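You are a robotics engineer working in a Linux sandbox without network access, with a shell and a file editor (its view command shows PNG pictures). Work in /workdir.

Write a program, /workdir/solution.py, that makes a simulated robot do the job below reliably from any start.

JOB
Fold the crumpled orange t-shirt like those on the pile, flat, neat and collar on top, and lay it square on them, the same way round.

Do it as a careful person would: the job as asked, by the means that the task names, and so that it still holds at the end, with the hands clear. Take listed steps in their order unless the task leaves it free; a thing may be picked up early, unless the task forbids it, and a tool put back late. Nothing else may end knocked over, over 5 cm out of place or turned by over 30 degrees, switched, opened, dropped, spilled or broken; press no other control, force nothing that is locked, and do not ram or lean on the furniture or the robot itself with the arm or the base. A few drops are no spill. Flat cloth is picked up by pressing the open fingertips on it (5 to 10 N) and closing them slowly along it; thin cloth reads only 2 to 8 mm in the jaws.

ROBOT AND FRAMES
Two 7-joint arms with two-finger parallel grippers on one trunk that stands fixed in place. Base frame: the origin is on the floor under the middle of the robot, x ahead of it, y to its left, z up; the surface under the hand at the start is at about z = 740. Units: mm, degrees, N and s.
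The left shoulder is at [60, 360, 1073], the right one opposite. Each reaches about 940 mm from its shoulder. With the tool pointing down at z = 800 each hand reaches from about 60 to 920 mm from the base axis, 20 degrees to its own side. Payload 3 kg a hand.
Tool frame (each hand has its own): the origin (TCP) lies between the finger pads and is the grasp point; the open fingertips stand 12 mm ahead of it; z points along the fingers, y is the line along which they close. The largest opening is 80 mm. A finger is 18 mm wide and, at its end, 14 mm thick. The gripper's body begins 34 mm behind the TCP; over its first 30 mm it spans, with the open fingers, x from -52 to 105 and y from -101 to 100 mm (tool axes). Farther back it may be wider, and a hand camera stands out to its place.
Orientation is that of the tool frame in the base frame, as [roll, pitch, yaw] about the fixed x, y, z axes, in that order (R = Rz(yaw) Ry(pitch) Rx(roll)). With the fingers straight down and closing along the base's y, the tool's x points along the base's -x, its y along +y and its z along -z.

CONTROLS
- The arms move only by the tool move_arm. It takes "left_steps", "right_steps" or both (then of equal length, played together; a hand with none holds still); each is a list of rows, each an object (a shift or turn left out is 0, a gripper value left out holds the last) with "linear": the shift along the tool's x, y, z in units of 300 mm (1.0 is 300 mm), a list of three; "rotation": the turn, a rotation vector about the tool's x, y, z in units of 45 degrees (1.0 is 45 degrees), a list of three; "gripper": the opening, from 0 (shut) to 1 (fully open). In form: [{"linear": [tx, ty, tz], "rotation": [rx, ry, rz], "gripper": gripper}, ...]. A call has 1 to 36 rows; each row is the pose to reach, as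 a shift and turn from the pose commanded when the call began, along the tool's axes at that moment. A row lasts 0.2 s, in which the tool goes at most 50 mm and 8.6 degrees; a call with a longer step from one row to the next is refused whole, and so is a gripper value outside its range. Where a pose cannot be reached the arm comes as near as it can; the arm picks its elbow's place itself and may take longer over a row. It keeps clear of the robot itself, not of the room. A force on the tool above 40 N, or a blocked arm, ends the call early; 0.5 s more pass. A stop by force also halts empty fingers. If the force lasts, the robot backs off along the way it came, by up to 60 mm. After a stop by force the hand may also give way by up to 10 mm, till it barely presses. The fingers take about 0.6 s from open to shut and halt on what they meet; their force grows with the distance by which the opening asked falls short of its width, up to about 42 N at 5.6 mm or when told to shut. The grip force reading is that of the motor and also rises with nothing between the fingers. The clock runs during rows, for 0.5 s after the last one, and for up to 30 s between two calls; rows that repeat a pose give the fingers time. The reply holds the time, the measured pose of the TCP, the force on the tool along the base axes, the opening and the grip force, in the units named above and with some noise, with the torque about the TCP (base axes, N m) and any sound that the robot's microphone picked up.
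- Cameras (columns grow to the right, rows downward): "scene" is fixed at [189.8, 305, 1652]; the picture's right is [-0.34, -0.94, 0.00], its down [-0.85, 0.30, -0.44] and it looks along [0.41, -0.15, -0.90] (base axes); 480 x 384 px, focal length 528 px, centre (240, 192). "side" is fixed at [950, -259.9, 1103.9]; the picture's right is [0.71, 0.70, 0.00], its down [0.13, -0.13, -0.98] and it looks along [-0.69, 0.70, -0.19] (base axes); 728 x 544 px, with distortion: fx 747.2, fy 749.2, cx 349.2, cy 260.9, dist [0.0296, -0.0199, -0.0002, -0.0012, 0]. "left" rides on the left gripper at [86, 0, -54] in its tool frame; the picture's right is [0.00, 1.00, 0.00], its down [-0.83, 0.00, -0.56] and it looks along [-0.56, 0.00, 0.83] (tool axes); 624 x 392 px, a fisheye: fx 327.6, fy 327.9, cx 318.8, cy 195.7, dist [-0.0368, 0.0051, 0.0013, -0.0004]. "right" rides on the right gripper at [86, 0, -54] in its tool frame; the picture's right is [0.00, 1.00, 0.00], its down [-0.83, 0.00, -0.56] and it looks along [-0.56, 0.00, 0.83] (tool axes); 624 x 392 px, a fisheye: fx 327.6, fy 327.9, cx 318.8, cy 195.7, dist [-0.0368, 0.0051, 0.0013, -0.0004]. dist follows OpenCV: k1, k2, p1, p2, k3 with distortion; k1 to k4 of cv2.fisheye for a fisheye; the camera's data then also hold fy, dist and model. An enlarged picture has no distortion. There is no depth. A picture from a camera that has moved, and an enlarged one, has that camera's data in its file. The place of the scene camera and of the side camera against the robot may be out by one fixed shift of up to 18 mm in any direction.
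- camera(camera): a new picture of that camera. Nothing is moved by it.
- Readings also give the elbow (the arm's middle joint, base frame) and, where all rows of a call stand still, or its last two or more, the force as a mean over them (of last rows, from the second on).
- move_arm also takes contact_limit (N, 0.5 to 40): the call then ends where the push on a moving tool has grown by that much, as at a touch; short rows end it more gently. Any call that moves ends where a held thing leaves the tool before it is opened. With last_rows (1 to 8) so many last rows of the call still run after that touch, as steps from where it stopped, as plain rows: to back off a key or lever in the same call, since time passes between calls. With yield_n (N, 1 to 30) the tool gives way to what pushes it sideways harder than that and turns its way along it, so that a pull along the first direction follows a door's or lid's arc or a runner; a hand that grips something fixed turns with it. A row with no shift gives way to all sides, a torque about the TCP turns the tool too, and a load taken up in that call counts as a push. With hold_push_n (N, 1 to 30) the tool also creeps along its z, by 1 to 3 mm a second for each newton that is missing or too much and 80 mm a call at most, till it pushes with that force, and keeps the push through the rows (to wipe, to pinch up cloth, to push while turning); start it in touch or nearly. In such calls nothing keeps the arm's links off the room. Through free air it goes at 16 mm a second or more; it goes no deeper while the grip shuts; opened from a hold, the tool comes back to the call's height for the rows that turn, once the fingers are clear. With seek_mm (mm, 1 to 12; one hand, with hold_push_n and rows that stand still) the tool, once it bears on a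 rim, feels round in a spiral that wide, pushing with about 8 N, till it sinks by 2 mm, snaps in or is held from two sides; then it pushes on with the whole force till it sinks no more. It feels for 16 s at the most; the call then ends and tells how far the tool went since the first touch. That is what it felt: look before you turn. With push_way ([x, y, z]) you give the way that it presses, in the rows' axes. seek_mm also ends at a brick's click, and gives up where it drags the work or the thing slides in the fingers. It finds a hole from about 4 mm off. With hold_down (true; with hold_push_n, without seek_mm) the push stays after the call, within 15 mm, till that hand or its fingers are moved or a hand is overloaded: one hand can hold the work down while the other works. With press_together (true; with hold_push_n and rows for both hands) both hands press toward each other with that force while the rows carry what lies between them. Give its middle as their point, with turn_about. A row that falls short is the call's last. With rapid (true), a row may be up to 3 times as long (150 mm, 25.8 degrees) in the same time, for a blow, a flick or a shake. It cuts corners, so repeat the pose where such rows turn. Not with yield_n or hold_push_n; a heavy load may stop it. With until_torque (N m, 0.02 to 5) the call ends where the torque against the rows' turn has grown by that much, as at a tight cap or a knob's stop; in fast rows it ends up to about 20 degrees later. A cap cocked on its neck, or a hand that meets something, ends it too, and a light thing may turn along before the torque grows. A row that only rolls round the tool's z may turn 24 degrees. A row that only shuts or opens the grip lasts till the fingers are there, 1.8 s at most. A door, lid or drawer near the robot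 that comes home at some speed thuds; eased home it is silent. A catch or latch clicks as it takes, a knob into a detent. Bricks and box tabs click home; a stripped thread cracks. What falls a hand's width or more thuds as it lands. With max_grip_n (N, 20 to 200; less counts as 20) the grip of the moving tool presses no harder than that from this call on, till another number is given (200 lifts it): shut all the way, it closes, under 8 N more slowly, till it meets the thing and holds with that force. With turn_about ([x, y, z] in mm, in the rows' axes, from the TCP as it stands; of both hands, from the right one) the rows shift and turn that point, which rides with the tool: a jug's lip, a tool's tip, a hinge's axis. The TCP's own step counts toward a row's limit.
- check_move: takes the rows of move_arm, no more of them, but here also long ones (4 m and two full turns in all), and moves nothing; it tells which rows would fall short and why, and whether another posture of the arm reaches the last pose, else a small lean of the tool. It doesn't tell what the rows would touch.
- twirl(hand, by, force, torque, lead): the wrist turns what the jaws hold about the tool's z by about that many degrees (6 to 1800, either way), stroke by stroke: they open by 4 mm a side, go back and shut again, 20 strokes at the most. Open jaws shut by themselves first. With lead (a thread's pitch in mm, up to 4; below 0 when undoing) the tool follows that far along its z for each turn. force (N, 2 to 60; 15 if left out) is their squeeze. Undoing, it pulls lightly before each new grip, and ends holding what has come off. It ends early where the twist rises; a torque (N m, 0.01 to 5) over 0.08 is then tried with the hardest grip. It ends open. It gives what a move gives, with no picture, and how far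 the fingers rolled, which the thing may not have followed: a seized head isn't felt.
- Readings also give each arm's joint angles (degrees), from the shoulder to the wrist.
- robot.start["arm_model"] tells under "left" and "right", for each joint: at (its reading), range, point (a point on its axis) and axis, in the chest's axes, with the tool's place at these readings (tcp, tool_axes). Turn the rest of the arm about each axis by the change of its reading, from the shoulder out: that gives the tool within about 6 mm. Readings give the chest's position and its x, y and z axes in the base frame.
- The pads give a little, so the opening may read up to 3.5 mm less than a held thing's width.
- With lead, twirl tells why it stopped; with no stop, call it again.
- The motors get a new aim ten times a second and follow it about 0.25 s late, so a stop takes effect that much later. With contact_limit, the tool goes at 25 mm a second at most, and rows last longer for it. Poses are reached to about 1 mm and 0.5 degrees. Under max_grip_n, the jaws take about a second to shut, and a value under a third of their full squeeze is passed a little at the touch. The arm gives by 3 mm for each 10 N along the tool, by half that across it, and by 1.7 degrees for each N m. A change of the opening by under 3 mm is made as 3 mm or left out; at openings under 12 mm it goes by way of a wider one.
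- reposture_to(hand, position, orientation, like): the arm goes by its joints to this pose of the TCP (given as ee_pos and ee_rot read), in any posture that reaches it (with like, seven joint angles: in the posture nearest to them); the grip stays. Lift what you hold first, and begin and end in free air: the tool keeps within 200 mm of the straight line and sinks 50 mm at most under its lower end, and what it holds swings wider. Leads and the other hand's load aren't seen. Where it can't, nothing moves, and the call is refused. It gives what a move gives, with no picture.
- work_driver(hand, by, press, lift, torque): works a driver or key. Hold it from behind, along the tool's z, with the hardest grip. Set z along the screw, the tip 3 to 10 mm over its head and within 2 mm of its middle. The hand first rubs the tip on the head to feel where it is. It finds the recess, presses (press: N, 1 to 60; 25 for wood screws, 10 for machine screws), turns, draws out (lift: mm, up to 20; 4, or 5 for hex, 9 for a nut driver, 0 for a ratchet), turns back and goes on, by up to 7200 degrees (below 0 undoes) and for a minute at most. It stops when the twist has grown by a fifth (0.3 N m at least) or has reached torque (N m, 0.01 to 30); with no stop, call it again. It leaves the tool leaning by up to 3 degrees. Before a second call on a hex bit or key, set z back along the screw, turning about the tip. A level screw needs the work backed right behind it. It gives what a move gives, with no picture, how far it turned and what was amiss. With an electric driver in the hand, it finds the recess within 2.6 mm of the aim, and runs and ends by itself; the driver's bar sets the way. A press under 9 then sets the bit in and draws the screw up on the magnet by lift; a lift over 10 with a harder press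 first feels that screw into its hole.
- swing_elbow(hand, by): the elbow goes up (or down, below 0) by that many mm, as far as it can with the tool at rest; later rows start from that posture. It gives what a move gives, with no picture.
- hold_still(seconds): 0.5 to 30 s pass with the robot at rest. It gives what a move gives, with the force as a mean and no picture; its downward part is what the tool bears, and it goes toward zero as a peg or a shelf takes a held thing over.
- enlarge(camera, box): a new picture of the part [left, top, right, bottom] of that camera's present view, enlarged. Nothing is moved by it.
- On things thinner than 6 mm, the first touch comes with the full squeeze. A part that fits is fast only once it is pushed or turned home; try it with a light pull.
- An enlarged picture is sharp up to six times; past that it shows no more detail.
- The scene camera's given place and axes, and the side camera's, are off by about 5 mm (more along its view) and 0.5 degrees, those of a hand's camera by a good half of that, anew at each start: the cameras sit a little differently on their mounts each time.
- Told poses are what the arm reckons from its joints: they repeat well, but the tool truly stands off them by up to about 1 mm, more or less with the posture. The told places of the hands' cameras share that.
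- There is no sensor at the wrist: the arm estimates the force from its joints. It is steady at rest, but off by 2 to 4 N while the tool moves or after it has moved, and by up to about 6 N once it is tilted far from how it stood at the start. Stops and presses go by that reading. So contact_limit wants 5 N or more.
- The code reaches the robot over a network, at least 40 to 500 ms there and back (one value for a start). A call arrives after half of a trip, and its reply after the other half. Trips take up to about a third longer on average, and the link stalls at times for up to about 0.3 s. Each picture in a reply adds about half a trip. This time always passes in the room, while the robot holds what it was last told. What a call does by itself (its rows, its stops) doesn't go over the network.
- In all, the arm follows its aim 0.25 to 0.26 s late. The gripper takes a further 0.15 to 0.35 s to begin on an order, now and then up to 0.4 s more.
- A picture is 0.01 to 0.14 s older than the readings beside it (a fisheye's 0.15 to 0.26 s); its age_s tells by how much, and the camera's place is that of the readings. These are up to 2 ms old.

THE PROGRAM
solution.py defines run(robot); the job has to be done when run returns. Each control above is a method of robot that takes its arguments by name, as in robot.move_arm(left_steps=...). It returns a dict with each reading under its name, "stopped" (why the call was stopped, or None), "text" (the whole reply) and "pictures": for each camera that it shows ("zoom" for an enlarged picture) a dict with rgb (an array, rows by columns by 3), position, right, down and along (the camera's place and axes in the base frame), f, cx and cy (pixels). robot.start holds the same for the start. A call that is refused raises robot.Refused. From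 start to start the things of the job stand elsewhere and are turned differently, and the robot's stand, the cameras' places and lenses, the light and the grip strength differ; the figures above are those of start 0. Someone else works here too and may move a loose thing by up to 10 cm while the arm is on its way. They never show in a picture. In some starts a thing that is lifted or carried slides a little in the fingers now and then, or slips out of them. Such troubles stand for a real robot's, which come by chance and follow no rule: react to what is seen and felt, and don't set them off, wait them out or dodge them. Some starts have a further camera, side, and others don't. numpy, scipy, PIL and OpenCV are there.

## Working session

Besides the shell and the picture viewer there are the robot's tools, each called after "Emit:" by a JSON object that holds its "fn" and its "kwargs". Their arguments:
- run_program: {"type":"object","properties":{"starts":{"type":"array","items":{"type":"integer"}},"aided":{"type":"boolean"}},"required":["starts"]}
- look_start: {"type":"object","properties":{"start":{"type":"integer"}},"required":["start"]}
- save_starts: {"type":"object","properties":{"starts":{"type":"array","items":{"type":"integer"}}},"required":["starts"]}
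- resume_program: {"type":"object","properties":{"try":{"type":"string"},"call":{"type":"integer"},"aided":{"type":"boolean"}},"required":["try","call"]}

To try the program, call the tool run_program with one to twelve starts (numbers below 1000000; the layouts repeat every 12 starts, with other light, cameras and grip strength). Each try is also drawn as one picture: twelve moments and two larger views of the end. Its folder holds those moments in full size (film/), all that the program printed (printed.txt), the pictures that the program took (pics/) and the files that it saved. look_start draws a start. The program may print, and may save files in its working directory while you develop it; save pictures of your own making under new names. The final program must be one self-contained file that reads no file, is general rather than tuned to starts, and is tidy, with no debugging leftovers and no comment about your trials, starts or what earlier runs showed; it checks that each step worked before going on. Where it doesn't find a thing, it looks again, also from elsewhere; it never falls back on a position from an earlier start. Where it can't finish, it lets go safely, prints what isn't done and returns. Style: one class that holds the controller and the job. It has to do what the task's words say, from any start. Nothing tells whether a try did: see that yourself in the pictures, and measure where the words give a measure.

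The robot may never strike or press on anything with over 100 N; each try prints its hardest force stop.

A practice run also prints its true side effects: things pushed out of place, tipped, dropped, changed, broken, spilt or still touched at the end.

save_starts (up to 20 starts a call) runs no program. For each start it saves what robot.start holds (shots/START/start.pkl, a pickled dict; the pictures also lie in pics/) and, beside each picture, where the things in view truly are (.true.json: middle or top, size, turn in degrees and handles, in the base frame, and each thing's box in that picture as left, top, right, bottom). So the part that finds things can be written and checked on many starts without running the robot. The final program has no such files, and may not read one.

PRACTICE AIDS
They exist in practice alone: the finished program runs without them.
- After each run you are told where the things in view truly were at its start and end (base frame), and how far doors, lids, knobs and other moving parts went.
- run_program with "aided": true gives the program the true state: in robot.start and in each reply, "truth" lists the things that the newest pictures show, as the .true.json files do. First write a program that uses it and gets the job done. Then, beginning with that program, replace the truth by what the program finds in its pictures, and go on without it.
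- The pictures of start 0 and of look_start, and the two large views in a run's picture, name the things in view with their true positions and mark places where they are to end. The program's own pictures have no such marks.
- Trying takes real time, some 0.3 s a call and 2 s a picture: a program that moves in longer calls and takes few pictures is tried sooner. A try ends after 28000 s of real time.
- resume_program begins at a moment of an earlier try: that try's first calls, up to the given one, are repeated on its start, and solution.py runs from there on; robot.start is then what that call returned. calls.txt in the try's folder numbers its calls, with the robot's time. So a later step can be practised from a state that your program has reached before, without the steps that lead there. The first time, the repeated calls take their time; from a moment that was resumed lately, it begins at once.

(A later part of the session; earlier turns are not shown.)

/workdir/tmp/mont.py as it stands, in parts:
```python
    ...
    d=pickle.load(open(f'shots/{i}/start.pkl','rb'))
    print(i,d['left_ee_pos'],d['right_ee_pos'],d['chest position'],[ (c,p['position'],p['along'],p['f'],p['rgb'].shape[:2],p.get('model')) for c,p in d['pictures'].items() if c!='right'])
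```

View /workdir/tmp/m_scene.png

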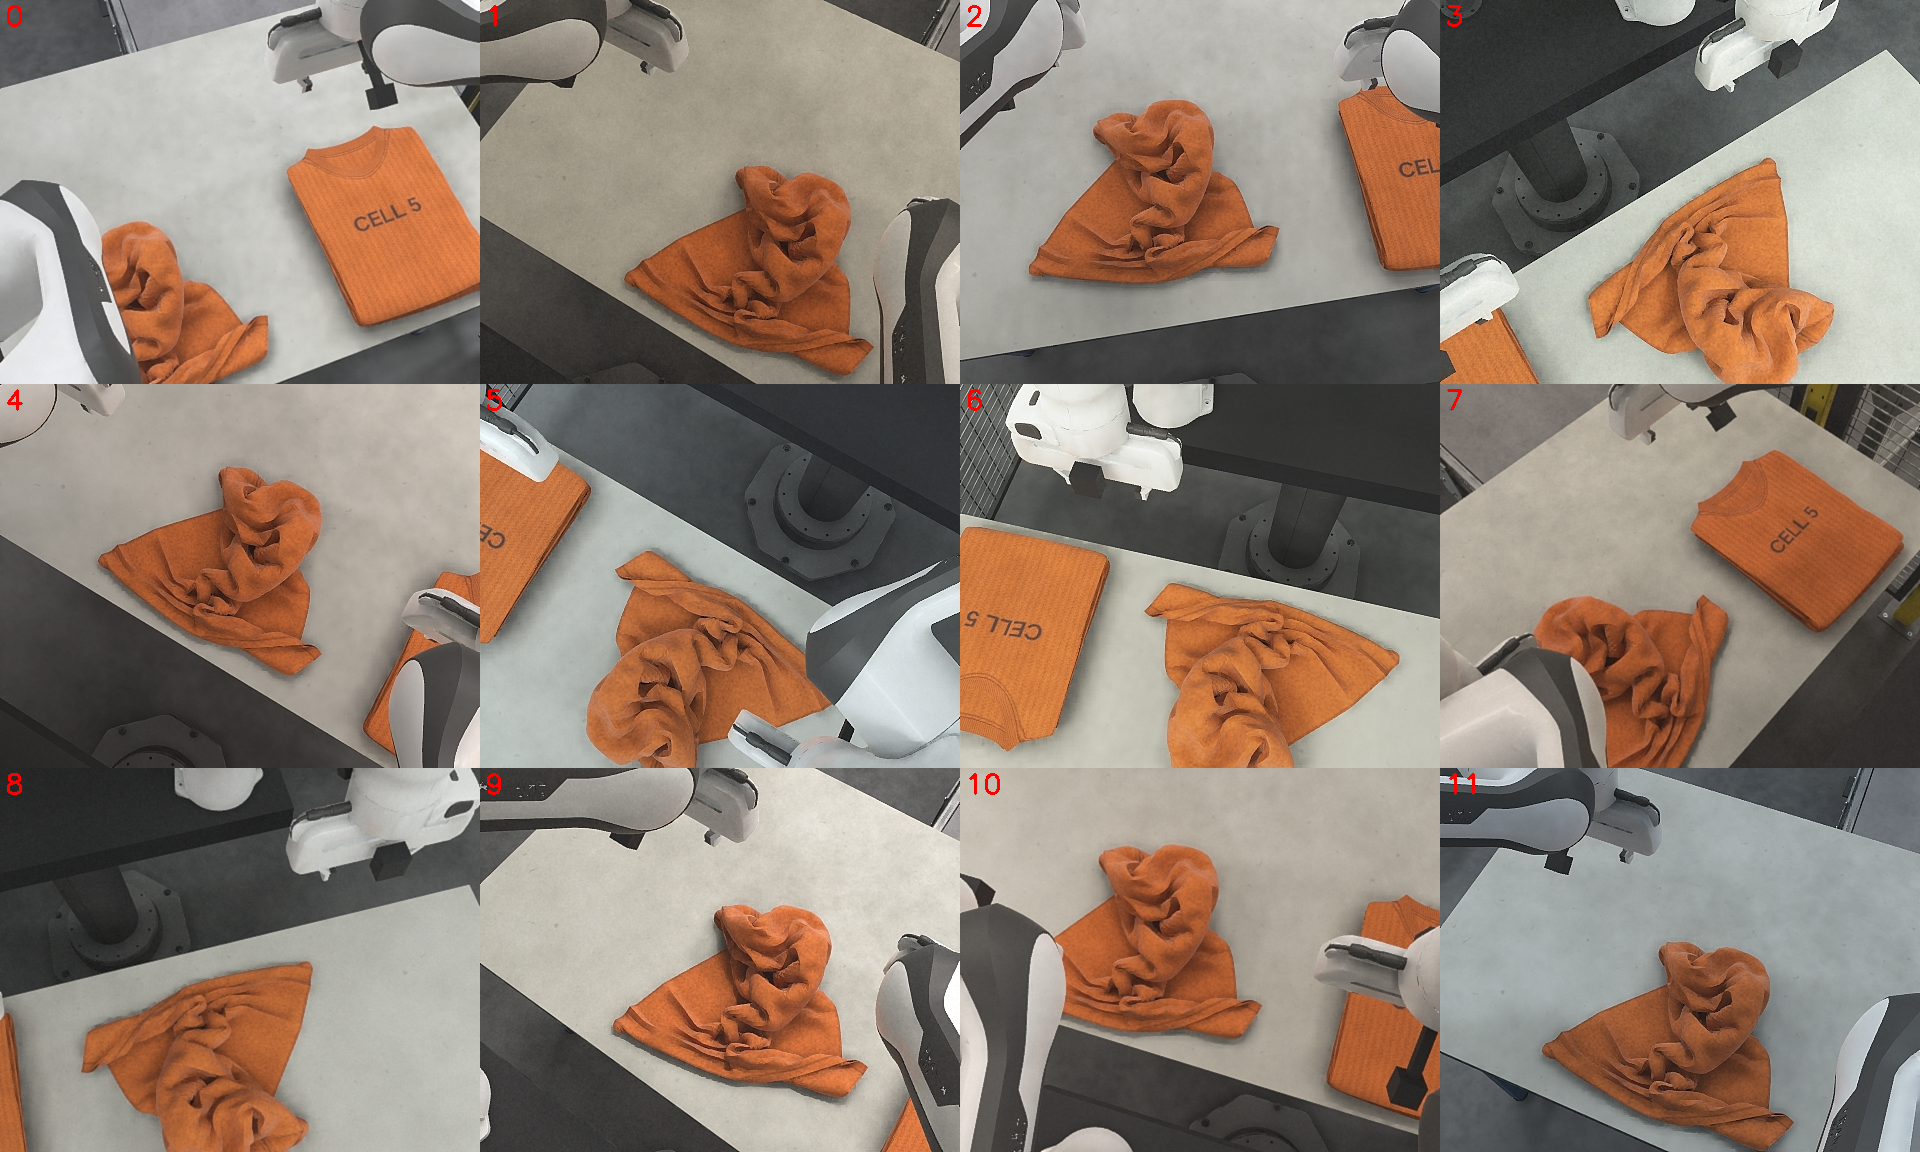

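View /workdir/tmp/m_side.png

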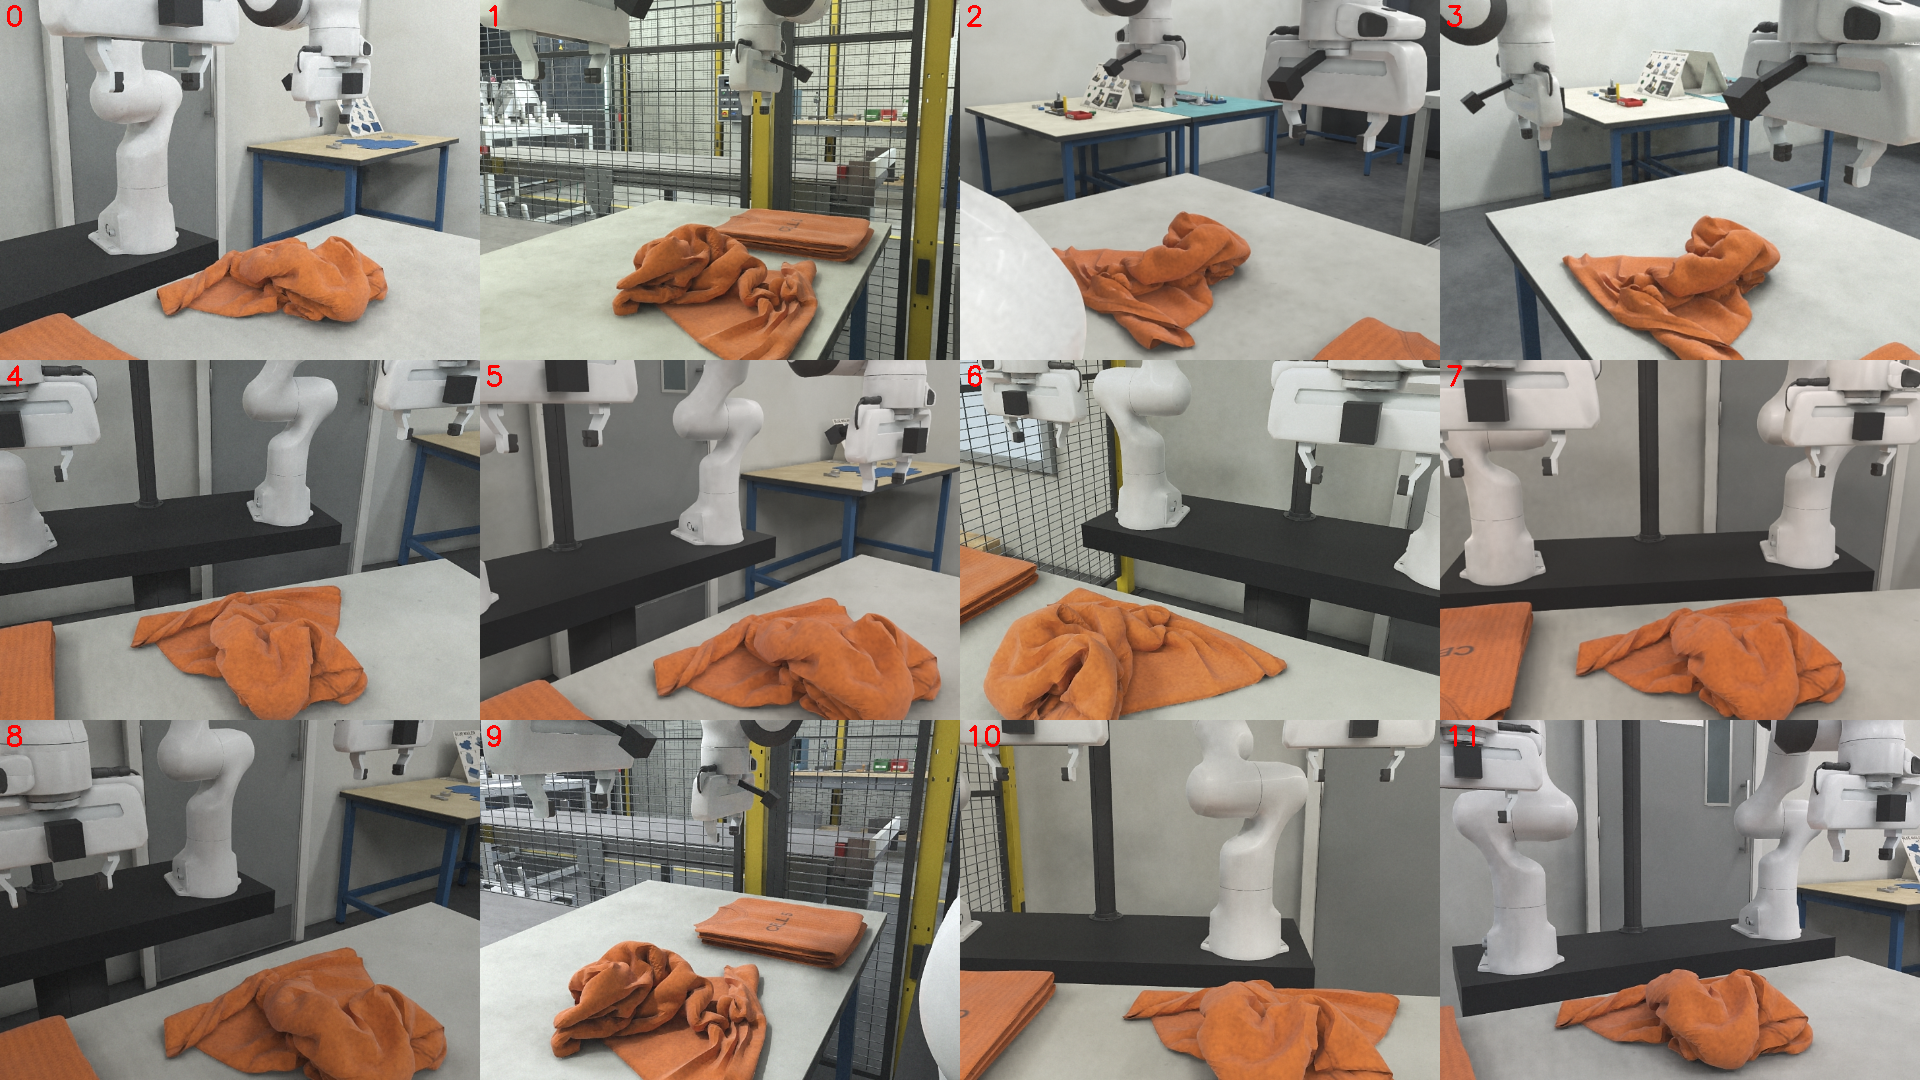

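View /workdir/tmp/m_left.png

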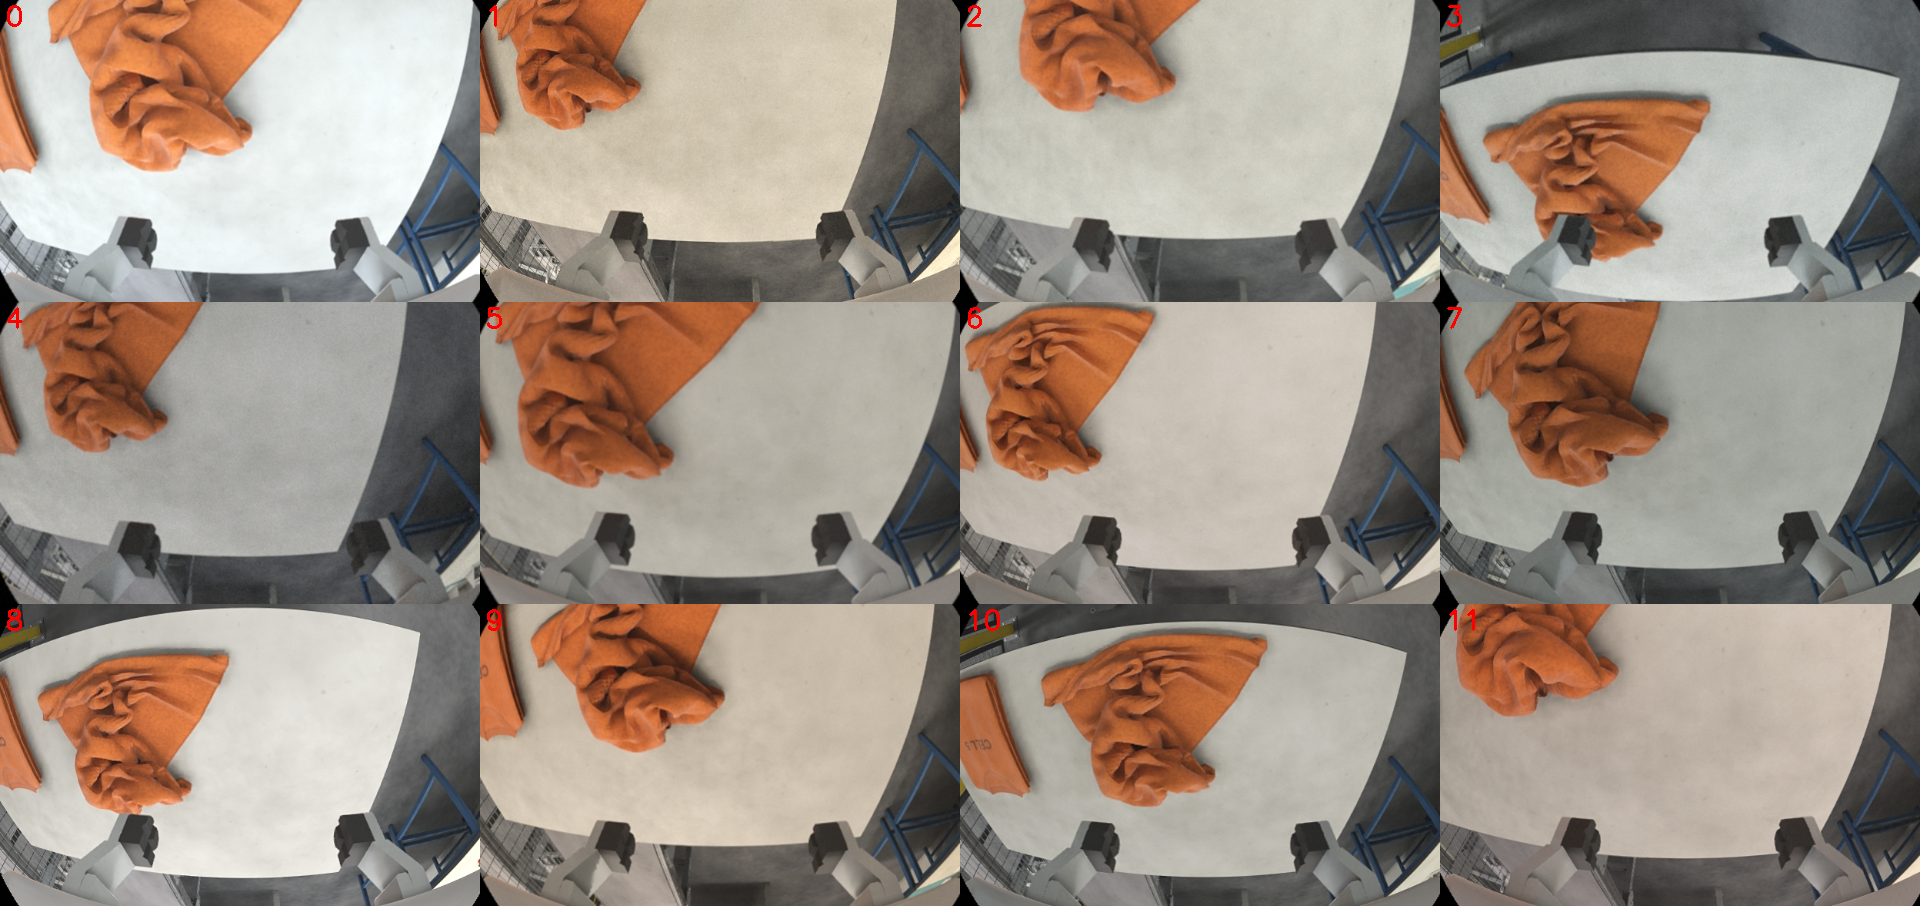

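```bash
cd /workdir; cat > tmp/lib.py <<'E'
import pickle, numpy as np, cv2, json
def project(p, P):
    P=np.asarray(P,float)
    d=P-np.asarray(p['position'])
    x=d@np.asarray(p['right']); y=d@np.asarray(p['down']); z=d@np.asarray(p['along'])
    fx=p['f']; fy=p.get('fy',fx); m=p.get('model')
    if m=='fisheye':
        r=np.hypot(x,y)+1e-9; th=np.arctan2(r,z); k=p['dist']
        td=th*(1+k[0]*th**2+k[1]*th**4+k[2]*th**6+k[3]*th**8)
        u=x/r*td; v=y/r*td; ok=th<1.25
    else:
        zz=np.maximum(z,1e-6); u=x/zz; v=y/zz; r2=u*u+v*v; ok=(z>0)&(r2<1.0)
        if m=='radial':
            k1,k2,p1,p2,k3=p['dist']; s=1+k1*r2+k2*r2**2+k3*r2**3
            u,v=u*s+2*p1*u*v+p2*(r2+2*u*u), v*s+p1*(r2+2*v*v)+2*p2*u*v
    return np.where(ok,u*fx+p['cx'],-99), np.where(ok,v*fy+p['cy'],-99)
def ortho(p,x0=100,x1=1400,y0=-1000,y1=1200,res=2.,z=740):
    xs=np.arange(x1,x0,-res); ys=np.arange(y1,y0,-res)
    X,Y=np.meshgrid(xs,ys,indexing='ij')
    u,v=project(p,np.stack([X,Y,np.full_like(X,z)],-1))
    u=(u-0.5).astype(np.float32); v=(v-0.5).astype(np.float32)
    im=cv2.remap(p['rgb'],u,v,cv2.INTER_LINEAR)
    h,w=p['rgb'].shape[:2]
    return im,(u>=0)&(v>=0)&(u<w-1)&(v<h-1)
def grid(im,x0=100,x1=1400,y0=-1000,y1=1200,res=2.,step=100):
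    im=np.ascontiguousarray(im[:,:,::-1])
    for x in range(int(np.ceil(x0/step)*step),int(x1),step):
        r=int((x1-x)/res); cv2.line(im,(0,r),(im.shape[1],r),(255,120,0),1); cv2.putText(im,str(x),(0,r-2),0,0.4,(0,0,255),1)
    for y in range(int(np.ceil(y0/step)*step),int(y1),step):
        c=int((y1-y)/res); cv2.line(im,(c,0),(c,im.shape[0]),(255,120,0),1); cv2.putText(im,str(y),(c+1,12),0,0.4,(0,0,255),1)
    return im
def loadpic(path):
    p=json.load(open(path.replace('.png','.json'))); p['rgb']=cv2.imread(path)[:,:,::-1].copy(); return p
E
cat > tmp/o1.py <<'E'
import sys; sys.path.insert(0,'tmp')
from lib import *
out=[]
for i in (3,8):
    d=pickle.load(open(f'shots/{i}/start.pkl','rb'))
    acc=None
    for c in ('right','left'):
        im,ok=ortho(d['pictures'][c])
        if acc is None: acc=im
        else:
            ys=np.arange(1200,-1000,-2.)[None,:]
            ok&=ys>(d['left_ee_pos'][1]+d['right_ee_pos'][1])/2
            acc[ok]=im[ok]
    out.append(grid(acc))
cv2.imwrite('tmp/o.png',np.vstack(out))
E
python3 tmp/o1.py
```

```text
(no output)
```

View /workdir/tmp/o.png

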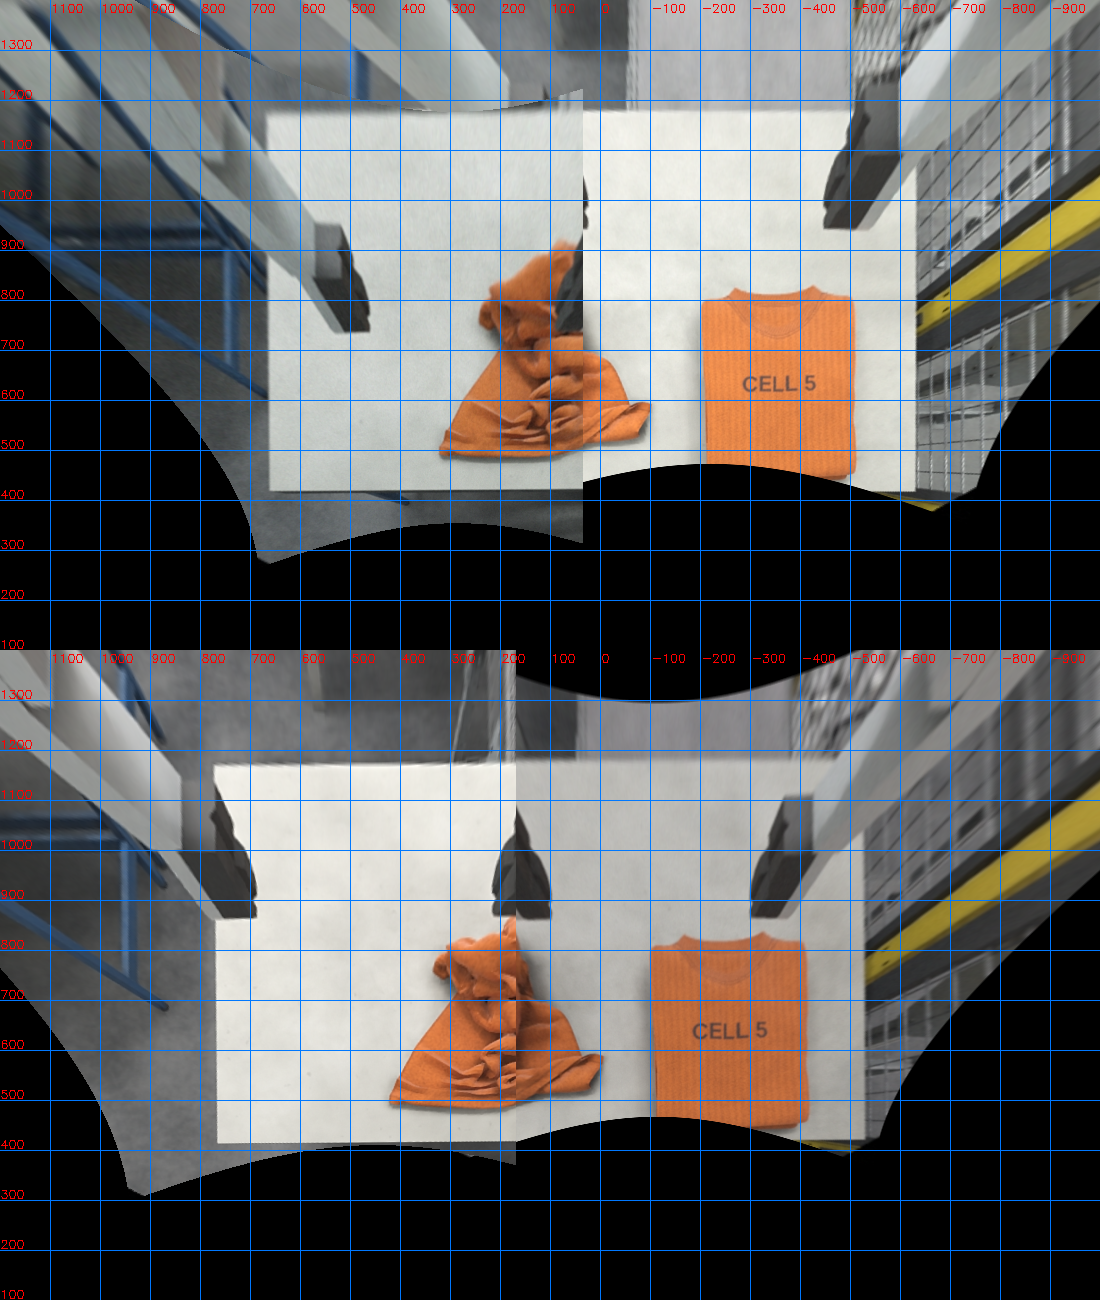

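```bash
cd /workdir; cat > tmp/base.py <<'E'
import numpy as np, cv2, time
from scipy.spatial.transform import Rotation as Rot, Slerp

SIDES = ("left", "right")
DOWN = Rot.from_matrix([[-1, 0, 0], [0, 1, 0], [0, 0, -1]])

def ori(yaw=0.0, tilt=0.0, toward=0.0):
    a = np.radians(toward)
    lean = Rot.from_rotvec(np.radians(tilt) * np.array([np.sin(a), -np.cos(a), 0]))
    return lean * Rot.from_euler("z", yaw, degrees=True) * DOWN

class Base:
    def __init__(self, robot):
        self.robot = robot
        self.r = robot.start
        self.cmd = {}
        self.t0 = time.time()
        for s in SIDES: self.sync(s)
    def pos(self, s): return np.array(self.r[s + "_ee_pos"], float)
    def rot(self, s): return Rot.from_euler("xyz", self.r[s + "_ee_rot"], degrees=True)
    def sync(self, s): self.cmd[s] = (self.pos(s), self.rot(s))
    def log(self, tag):
        r = self.r
        print(f"[{tag}] t={r['time']} real={time.time()-self.t0:.0f} stop={r['stopped']}", *[f"{s[0]}: {r[s+'_ee_pos']} F{r[s+'_contact_force']} o{r[s+'_opening']} g{r[s+'_gripper_force']}" for s in SIDES], flush=True)
    def truth(self, r=None):
        r = r or self.r
        t = r.get("truth")
        if isinstance(t, dict): t = t.get("things")
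        for x in t or []:
            if x["name"] == "orange t-shirt": return x
    def shot(self, *cams):
        for c in cams:
            r = self.robot.camera(camera=c)
        print("   truth", self.truth(r), flush=True)
        return r
    def rows(self, s, poses):
        p0, R0 = self.cmd[s]
        out = []
        for p, R, g in poses:
            row = {"linear": (R0.inv().apply(p - p0) / 300).tolist(), "rotation": ((R0.inv() * R).as_rotvec(degrees=True) / 45).tolist()}
            if g is not None: row["gripper"] = float(np.clip(g / 80, 0, 1))
            out.append(row)
        return out
    def play(self, paths, **kw):
        n = len(next(iter(paths.values())))
        for i in range(0, n, 36):
            args = {s + "_steps": self.rows(s, p[i:i + 36]) for s, p in paths.items()}
            self.r = self.robot.move_arm(**args, **kw)
            for s, p in paths.items():
                q, R, g = p[i:i + 36][-1]
                self.cmd[s] = (q, R)
                if self.r["stopped"] or "hold_push_n" in kw or np.linalg.norm(q - self.pos(s)) > 6: self.sync(s)
            if self.r["stopped"]: return False
        return True
    def go(self, step=45., turn=8., hold=0, **kw):
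        """left/right = list of waypoints (p, R or None, g or None)."""
        way = {s: kw.pop(s) for s in SIDES if s in kw}
        way = {s: (w if isinstance(w, list) else [w]) for s, w in way.items()}
        cur = {s: self.cmd[s] for s in way}
        paths = {s: [] for s in way}
        for k in range(len(next(iter(way.values())))):
            tg = {}
            n = 1
            for s in way:
                w = tuple(way[s][k]) + (None, None)
                p = cur[s][0] if w[0] is None else np.array(w[0], float)
                R = cur[s][1] if w[1] is None else w[1]
                tg[s] = (p, R, w[2])
                n = max(n, int(np.ceil(np.linalg.norm(p - cur[s][0]) / step)), int(np.ceil(np.degrees((cur[s][1].inv() * R).magnitude()) / turn)))
            for s in way:
                p, R, g = tg[s]
                rv = (cur[s][1].inv() * R).as_rotvec()
                for i in range(1, n + 1):
                    paths[s].append((cur[s][0] + (p - cur[s][0]) * i / n, cur[s][1] * Rot.from_rotvec(rv * i / n), g))
                cur[s] = (p, R)
        for s in way: paths[s] += [paths[s][-1]] * hold
        return self.play(paths, **kw)
    def shut(self, sides, g0, n=10, push=7, g1=0):
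        return self.play({s: [(*self.cmd[s], g0)] * 3 + [(*self.cmd[s], g0 + (g1 - g0) * i / n) for i in range(1, n + 1)] + [(*self.cmd[s], g1)] * 2 for s in sides}, **({"hold_push_n": push} if push else {}))
E
cat > tmp/e1.py <<'E'

def run(robot):
    b = Base(robot)
    T = b.truth(); print(T)
    cr, cl = np.array(T["own_corners"][0]), np.array(T["own_corners"][1])
    gl = cl + [22, -25, 0]; gr = cr + [-12, 25, 0]
    b.go(left=([gl[0], gl[1], 860], ori(0), 60), right=([gr[0], gr[1], 860], ori(0), 60)); b.log("above")
    print(b.r.keys(), b.r["pictures"].keys()); print(b.r["text"])
    b.go(left=([gl[0], gl[1], 790], ori(45), 60), right=([gr[0], gr[1], 790], ori(-70), 60)); b.log("above")
    b.go(left=([gl[0], gl[1], 758],), right=([gr[0], gr[1], 758],), step=10); b.log("down")
    b.shut(SIDES, 60); b.log("shut"); print(b.r["text"])
    b.go(left=([gl[0], gl[1], 860],), right=([gr[0], gr[1], 860],), step=25); b.log("lift")
    b.go(left=([480, 260, 1200], ori(60)), right=([480, -180, 1200], ori(-60)), step=40); b.log("lift")
    b.shot("side")
    b.go(left=([480, 260, 1450],), right=([480, -180, 1450],), step=40); b.log("lift")
    b.shot("side")
    for d in (10, 20, 30, 40):
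        b.go(left=([480, 260 + d, 1450],), right=([480, -180 - d, 1450],), step=5, hold=3); b.log("stretch")
        print(b.truth())
        if abs(b.r["left_contact_force"][1] - b.r["right_contact_force"][1]) > 14: break
    b.shot("side", "scene")
E
cat tmp/base.py tmp/e1.py > solution.py
```

```text
(no output)
```

Emit:
{"fn": "run_program", "kwargs": {"starts": [2], "aided": true}}

```text
start 2: the program ran to its end; ended at 33 s after 15 calls; force stops 0; side effects: shirt is still touched; picture: runs/002_start2/film.png
truly, at the start (base frame, mm): orange t-shirt middle [577.0, 43.0, 768.0], its own corners (two of the hem, then the upper outer ends) [[457.0, -154.0, 745.0], [447.0, 289.0, 742.0], [691.0, 54.0, 745.0], [653.0, -12.0, 741.0]], the middle of its top edge [643.0, 56.0, 779.0], 27% lying open; folded orange t-shirt middle [530.0, -444.0, 769.0], turned -89.0 degrees; folded orange t-shirt middle [536.0, -452.0, 749.0], turned -91.0 degrees
truly, at the end (base frame, mm): orange t-shirt middle [477.0, 284.0, 1017.0], its own corners (two of the hem, then the upper outer ends) [[502.0, 177.0, 1003.0], [478.0, 304.0, 1429.0], [549.0, 319.0, 923.0], [430.0, 238.0, 746.0]], the middle of its top edge [459.0, 340.0, 780.0], 9% lying open
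5.0]], 'top_z': 1459.0, 'own_corners': [[491.0, -201.0, 1448.0], [477.0, 264.0, 1429.0], [481.0, 283.0, 919.0], [478.0, -222.0, 909.0]], 'lies_open': 0.09, 'neck': [485.0, 71.0, 809.0]}
[stretch] t=26.1 real=86 stop=None l: [481.1, 269.1, 1449.3] F[0.7, -0.1, 0.3] o5.9 g2.9 r: [480.1, -190.4, 1449.5] F[0.0, 0.0, -1.0] o5.9 g0.7
{'name': 'orange t-shirt', 'centre': [480.0, 57.0, 1113.0], 'corners': [[494.0, -229.0, 913.0], [518.0, 343.0, 911.0], [495.0, 344.0, 918.0], [471.0, -219.0, 911.0]], 'top_z': 1459.0, 'own_corners': [[490.0, -209.0, 1451.0], [477.0, 274.0, 1429.0], [473.0, 300.0, 920.0], [498.0, -217.0, 904.0]], 'lies_open': 0.09, 'neck': [486.0, 77.0, 809.0]}
[stretch] t=27.9 real=95 stop=None l: [481.1, 278.8, 1449.1] F[1.3, 1.8, -1.6] o5.9 g3.1 r: [480.0, -199.9, 1449.7] F[0.1, -0.4, -0.5] o5.9 g0.0
{'name': 'orange t-shirt', 'centre': [480.0, 363.0, 1029.0], 'corners': [[584.0, 290.0, 1011.0], [462.0, 501.0, 779.0], [396.0, 467.0, 826.0], [472.0, 235.0, 1225.0]], 'top_z': 1458.0, 'own_corners': [[548.0, 254.0, 996.0], [478.0, 284.0, 1429.0], [583.0, 392.0, 943.0], [431.0, 415.0, 741.0]], 'lies_open': 0.12, 'neck': [413.0, 467.0, 816.0]}
[stretch] t=29.7 real=103 stop=None l: [480.9, 289.0, 1449.0] F[0.7, 1.5, -1.3] o5.9 g2.9 r: [480.0, -210.5, 1449.4] F[0.0, 0.2, -0.9] o5.9 g0.0
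{'name': 'orange t-shirt', 'centre': [474.0, 274.0, 1017.0], 'corners': [[592.0, 294.0, 922.0], [430.0, 362.0, 805.0], [362.0, 226.0, 748.0], [564.0, 175.0, 1012.0]], 'top_z': 1458.0, 'own_corners': [[513.0, 167.0, 1004.0], [477.0, 294.0, 1429.0], [539.0, 320.0, 922.0], [430.0, 238.0, 746.0]], 'lies_open': 0.09, 'neck': [448.0, 316.0, 780.0]}
[stretch] t=31.5 real=109 stop=None l: [481.1, 298.7, 1449.3] F[0.6, 0.9, -0.3] o5.9 g3.3 r: [479.8, -220.2, 1449.2] F[0.4, 0.4, -1.5] o5.9 g0.1
{'name': 'orange t-shirt', 'centre': [475.0, 282.0, 1017.0], 'corners': [[586.0, 293.0, 934.0], [448.0, 384.0, 805.0], [364.0, 226.0, 750.0], [541.0, 175.0, 1010.0]], 'top_z': 1458.0, 'own_corners': [[489.0, 173.0, 1004.0], [478.0, 304.0, 1429.0], [547.0, 320.0, 922.0], [430.0, 238.0, 746.0]], 'lies_open': 0.09, 'neck': [456.0, 331.0, 779.0]}
   truth {'name': 'orange t-shirt', 'centre': [477.0, 284.0, 1017.0], 'corners': [[585.0, 286.0, 935.0], [454.0, 394.0, 806.0], [363.0, 226.0, 749.0], [555.0, 186.0, 1010.0]], 'top_z': 1458.0, 'own_corners': [[503.0, 179.0, 1003.0], [478.0, 304.0, 1429.0], [550.0, 318.0, 923.0], [430.0, 238.0, 746.0]], 'lies_open': 0.09, 'neck': [458.0, 337.0, 780.0]}
```

```bash
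cd /workdir; ls -R runs | head -100; cat runs/002_start2/calls.txt | cut -c1-200; cut -c1-900 runs/002_start2/printed.txt | head -70
```

```text
runs:
002_start2

runs/002_start2:
calls.txt
film
film.png
pics
printed.txt
solution.py

runs/002_start2/film:
00_0s.png
01_5s.png
02_5s.png
03_14s.png
04_20s.png
05_20s.png
06_26s.png
07_26s.png
08_32s.png
09_32s.png
10_32s.png
11_33s.png

runs/002_start2/pics:
000_left.json
000_left.png
000_right.json
000_right.png
000_scene.json
000_scene.png
000_side.json
000_side.png
010_side.json
010_side.png
012_side.json
012_side.png
019_side.json
019_side.png
020_scene.json
020_scene.png
1 2.9 s move_arm
2 5.5 s move_arm
3 7.8 s move_arm
4 14.4 s move_arm
5 16.9 s move_arm
6 19.6 s move_arm
7 19.9 s camera
8 23.0 s move_arm
9 23.3 s camera
10 26.1 s move_arm
11 27.9 s move_arm
12 29.7 s move_arm
13 31.5 s move_arm
14 31.9 s camera
15 32.4 s camera
{'name': 'orange t-shirt', 'centre': [577.0, 43.0, 768.0], 'corners': [[707.0, -36.0, 779.0], [699.0, 152.0, 749.0], [447.0, 289.0, 742.0], [401.0, -119.0, 752.0]], 'top_z': 848.0, 'own_corners': [[457.0, -154.0, 745.0], [447.0, 289.0, 742.0], [691.0, 54.0, 745.0], [653.0, -12.0, 741.0]], 'lies_open': 0.27, 'neck': [643.0, 56.0, 779.0]}
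[above] t=2.9 real=1 stop=None l: [468.9, 264.2, 860.3] F[1.0, 1.4, 0.2] o59.9 g0.1 r: [445.1, -129.2, 859.7] F[-0.4, -1.2, -0.7] o59.9 g0.0
dict_keys(['stopped', 'text', 'time', 'left_ee_pos', 'left_ee_rot', 'left_contact_force', 'left_moment', 'left_opening', 'left_gripper_force', 'left_joint angles', 'left_elbow', 'right_ee_pos', 'right_ee_rot', 'right_contact_force', 'right_moment', 'right_opening', 'right_gripper_force', 'right_joint angles', 'right_elbow', "left joints allow a turn about the tool's z of", "right joints allow a turn about the tool's z of", 'chest position', 'chest axes', 'truth', 'pictures']) dict_keys([])
time: 2.9
left_ee_pos: [468.9, 264.2, 860.3]
left_ee_rot: [180.0, 0.0, -180.0]
left_contact_force: [1.0, 1.4, 0.2]
left_moment: [-0.14, 0.22, 0.07]
left_opening: 59.9
left_gripper_force: 0.1
left_joint angles: [8.7, 3.2, 4.3, 152.7, -0.6, 24.1, 13.6]
left_elbow: [157.0, 339.1, 1384.0]
right_ee_pos: [445.1, -129.2, 859.7]
right_ee_rot: [-180.0, 0.0, 180.0]
right_contact_force: [-0.4, -1.2, -0.7]
right_moment: [-0.01, 0.05, -0.06]
right_opening: 59.9
right_gripper_force: 0.0
right_joint angles: [14.9, 7.2, 15.4, 147.4, -4.3, 25.8, 34.0]
right_elbow: [168.9, -308.2, 1377.1]
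left joints allow a turn about the tool's z of: [220.0, -100.0]
right joints allow a turn about the tool's z of: [90.0, -280.0]
chest position: [0.1, -0.1, 1073.1]
chest axes: [[1.0, 0.0, 0.0], [0.0, 1.0, 0.0], [0.0, 0.0, 1.0]]
[above] t=5.5 real=2 stop=None l: [468.8, 264.0, 790.5] F[0.5, 1.5, 0.8] o59.9 g0.0 r: [445.2, -129.0, 789.8] F[0.4, 0.0, -0.2] o59.9 g0.1
[down] t=7.8 real=8 stop=None l: [468.6, 264.2, 758.3] F[0.9, 0.9, 1.3] o59.9 g0.2 r: [445.3, -129.2, 758.1] F[-0.6, -0.8, -0.1] o59.9 g0.1
[shut] t=14.4 real=35 stop=stopped in row 12 (left hand): the held thing left the tool; the commanded pose is now the measured one l: [469.6, 263.6, 754.9] F[0.3, 0.8, 2.5] o5.9 g6.5 r: [446.3, -127.9, 753.7] F[0.2, -0.8, 0.5] o14.8 g0.1
time: 14.4
left_ee_pos: [469.6, 263.6, 754.9]
left_ee_rot: [-179.6, -0.2, -135.0]
left_contact_force: [0.3, 0.8, 2.5]
left_mean force: [1.37, 1.3, 6.07]
left_moment: [0.07, 0.07, -0.11]
left_opening: 5.9
left_gripper_force: 6.5
left_joint angles: [14.1, 23.1, -0.2, 149.3, 3.6, 7.4, 55.2]
left_elbow: [254.2, 312.1, 1330.9]
right_ee_pos: [446.3, -127.9, 753.7]
right_ee_rot: [179.3, -0.1, 110.2]
right_contact_force: [0.2, -0.8, 0.5]
right_mean force: [0.2, -0.62, 6.36]
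right_moment: [0.14, 0.22, -0.05]
right_opening: 14.8
right_gripper_force: 0.1
right_joint angles: [29.8, 25.5, 0.8, 144.2, -2.1, 9.6, 102.4]
right_elbow: [241.9, -254.0, 1323.2]
left joints allow a turn about the tool's z of: [320.0, -110.0]
right joints allow a turn about the tool's z of: [70.0, -360.0]
chest position: [0.2, -0.1, 1073.1]
chest axes: [[1.0, 0.0, -0.0001], [0.0, 1.0, 0.0], [0.0001, 0.0, 1.0]]
stopped in row 12 (left hand): the held thing left the tool; the commanded pose is now the measured one
[lift] t=16.9 real=46 stop=None l: [468.6, 263.8, 859.8] F[2.2, 0.2, 0.8] o5.9 g3.7 r: [444.9, -129.0, 859.2] F[0.4, 0.6, -0.3] o5.9 g0.7
[lift] t=19.6 real=59 stop=None l: [479.9, 259.5, 1199.6] F[0.6, 2.5, 1.0] o5.9 g3.4 r: [480.1, -180.6, 1199.0] F[-0.4, -0.2, -2.1] o5.9 g1.0
   truth {'name': 'orange t-shirt', 'centre': [517.0, 55.0, 897.0], 'corners': [[651.0, 205.0, 747.0], [476.0, 264.0, 1180.0], [491.0, -202.0, 1197.0], [612.0, -143.0, 744.0]], 'top_z': 1209.0, 'own_corners': [[491.0, -202.0, 1197.0], [476.0, 264.0, 1180.0], [651.0, 205.0, 747.0], [607.0, -80.0, 742.0]], 'lies_open': 0.22, 'neck': [575.0, 118.0, 741.0]}
[lift] t=23.0 real=74 stop=None l: [480.9, 258.9, 1449.2] F[1.2, 1.2, 0.0] o5.9 g2.8 r: [479.9, -180.5, 1449.9] F[0.6, -0.1, -0.5] o5.9 g0.4
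   truth {'name': 'orange t-shirt', 'centre': [478.0, 53.0, 1113.0], 'corners': [[521.0, 335.0, 912.0], [497.0, 329.0, 917.0], [451.0, -220.0, 918.0], [503.0, -210.0, 915.0]], 'top_z': 1459.0, 'own_corners': [[491.0, -201.0, 1448.0], [477.0, 264.0, 1429.0], [481.0, 283.0, 919.0], [478.0, -222.0, 909.0]], 'lies_open': 0.09, 'neck': [485.0, 71.0, 809.0]}
[stretch] t=26.1 real=86 stop=None l: [481.1, 269.1, 1449.3] F[0.7, -0.1, 0.3] o5.9 g2.9 r: [480.1, -190.4, 1449.5] F[0.0, 0.0, -1.0] o5.9 g0.7
{'name': 'orange t-shirt', 'centre': [480.0, 57.0, 1113.0], 'corners': [[494.0, -229.0, 913.0], [518.0, 343.0, 911.0], [495.0, 344.0, 918.0], [471.0, -219.0, 911.0]], 'top_z': 1459.0, 'own_corners': [[490.0, -209.0, 1451.0], [477.0, 274.0, 1429.0], [473.0, 300.0, 920.0], [498.0, -217.0, 904.0]], 'lies_open': 0.09, 'neck': [486.0, 77.0, 809.0]}
[stretch] t=27.9 real=95 stop=None l: [481.1, 278.8, 1449.1] F[1.3, 1.8, -1.6] o5.9 g3.1 r: [480.0, -199.9, 1449.7] F[0.1, -0.4, -0.5] o5.9 g0.0
{'name': 'orange t-shirt', 'centre': [480.0, 363.0, 1029.0], 'corners': [[584.0, 290.0, 1011.0], [462.0, 501.0, 779.0], [396.0, 467.0, 826.0], [472.0, 235.0, 1225.0]], 'top_z': 1458.0, 'own_corners': [[548.0, 254.0, 996.0], [478.0, 284.0, 1429.0], [583.0, 392.0, 943.0], [431.0, 415.0, 741.0]], 'lies_open': 0.12, 'neck': [413.0, 467.0, 816.0]}
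[stretch] t=29.7 real=103 stop=None l: [480.9, 289.0, 1449.0] F[0.7, 1.5, -1.3] o5.9 g2.9 r: [480.0, -210.5, 1449.4] F[0.0, 0.2, -0.9] o5.9 g0.0
{'name': 'orange t-shirt', 'centre': [474.0, 274.0, 1017.0], 'corners': [[592.0, 294.0, 922.0], [430.0, 362.0, 805.0], [362.0, 226.0, 748.0], [564.0, 175.0, 1012.0]], 'top_z': 1458.0, 'own_corners': [[513.0, 167.0, 1004.0], [477.0, 294.0, 1429.0], [539.0, 320.0, 922.0], [430.0, 238.0, 746.0]], 'lies_open': 0.09, 'neck': [448.0, 316.0, 780.0]}
[stretch] t=31.5 real=109 stop=None l: [481.1, 298.7, 1449.3] F[0.6, 0.9, -0.3] o5.9 g3.3 r: [479.8, -220.2, 1449.2] F[0.4, 0.4, -1.5] o5.9 g0.1
{'name': 'orange t-shirt', 'centre': [475.0, 282.0, 1017.0], 'corners': [[586.0, 293.0, 934.0], [448.0, 384.0, 805.0], [364.0, 226.0, 750.0], [541.0, 175.0, 1010.0]], 'top_z': 1458.0, 'own_corners': [[489.0, 173.0, 1004.0], [478.0, 304.0, 1429.0], [547.0, 320.0, 922.0], [430.0, 238.0, 746.0]], 'lies_open': 0.09, 'neck': [456.0, 331.0, 779.0]}
   truth {'name': 'orange t-shirt', 'centre': [477.0, 284.0, 1017.0], 'corners': [[585.0, 286.0, 935.0], [454.0, 394.0, 806.0], [363.0, 226.0, 749.0], [555.0, 186.0, 1010.0]], 'top_z': 1458.0, 'own_corners': [[503.0, 179.0, 1003.0], [478.0, 304.0, 1429.0], [550.0, 318.0, 923.0], [430.0, 238.0, 746.0]], 'lies_open': 0.09, 'neck': [458.0, 337.0, 780.0]}
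```

View /workdir/runs/002_start2/film.png

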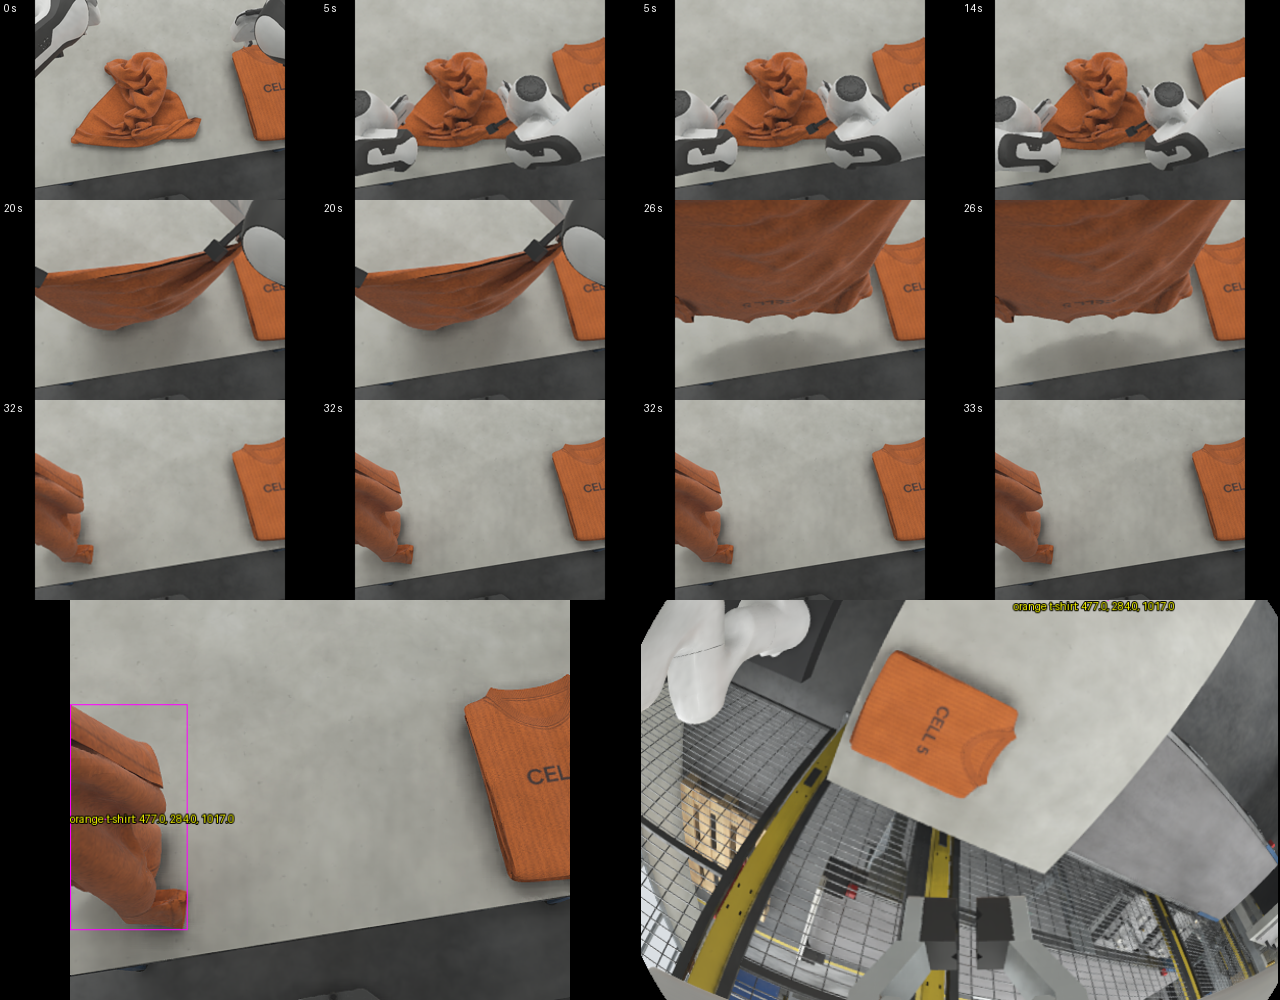

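```bash
cd /workdir; cat > tmp/cat.py <<'E'
import sys, cv2, numpy as np
cols=int(sys.argv[1]); W=int(sys.argv[2]); fs=sys.argv[3:]
ims=[]
for f in fs:
    im=cv2.imread(f); im=cv2.resize(im,(W,int(im.shape[0]*W/im.shape[1])),interpolation=cv2.INTER_AREA if W<im.shape[1] else cv2.INTER_CUBIC)
    cv2.putText(im,'/'.join(x for x in f.split('/')[1:] if x!='pics')[-40:],(3,14),0,0.45,(255,0,255),1); ims.append(im)
H=max(i.shape[0] for i in ims)
ims=[np.pad(i,((0,H-i.shape[0]),(0,0),(0,0))) for i in ims]
while len(ims)%cols: ims.append(ims[0]*0)
cv2.imwrite('tmp/c.png',np.vstack([np.hstack(ims[i:i+cols]) for i in range(0,len(ims),cols)]))
E
python3 tmp/cat.py 2 600 runs/002_start2/pics/01[02]_side.png
```

```text
(no output)
```

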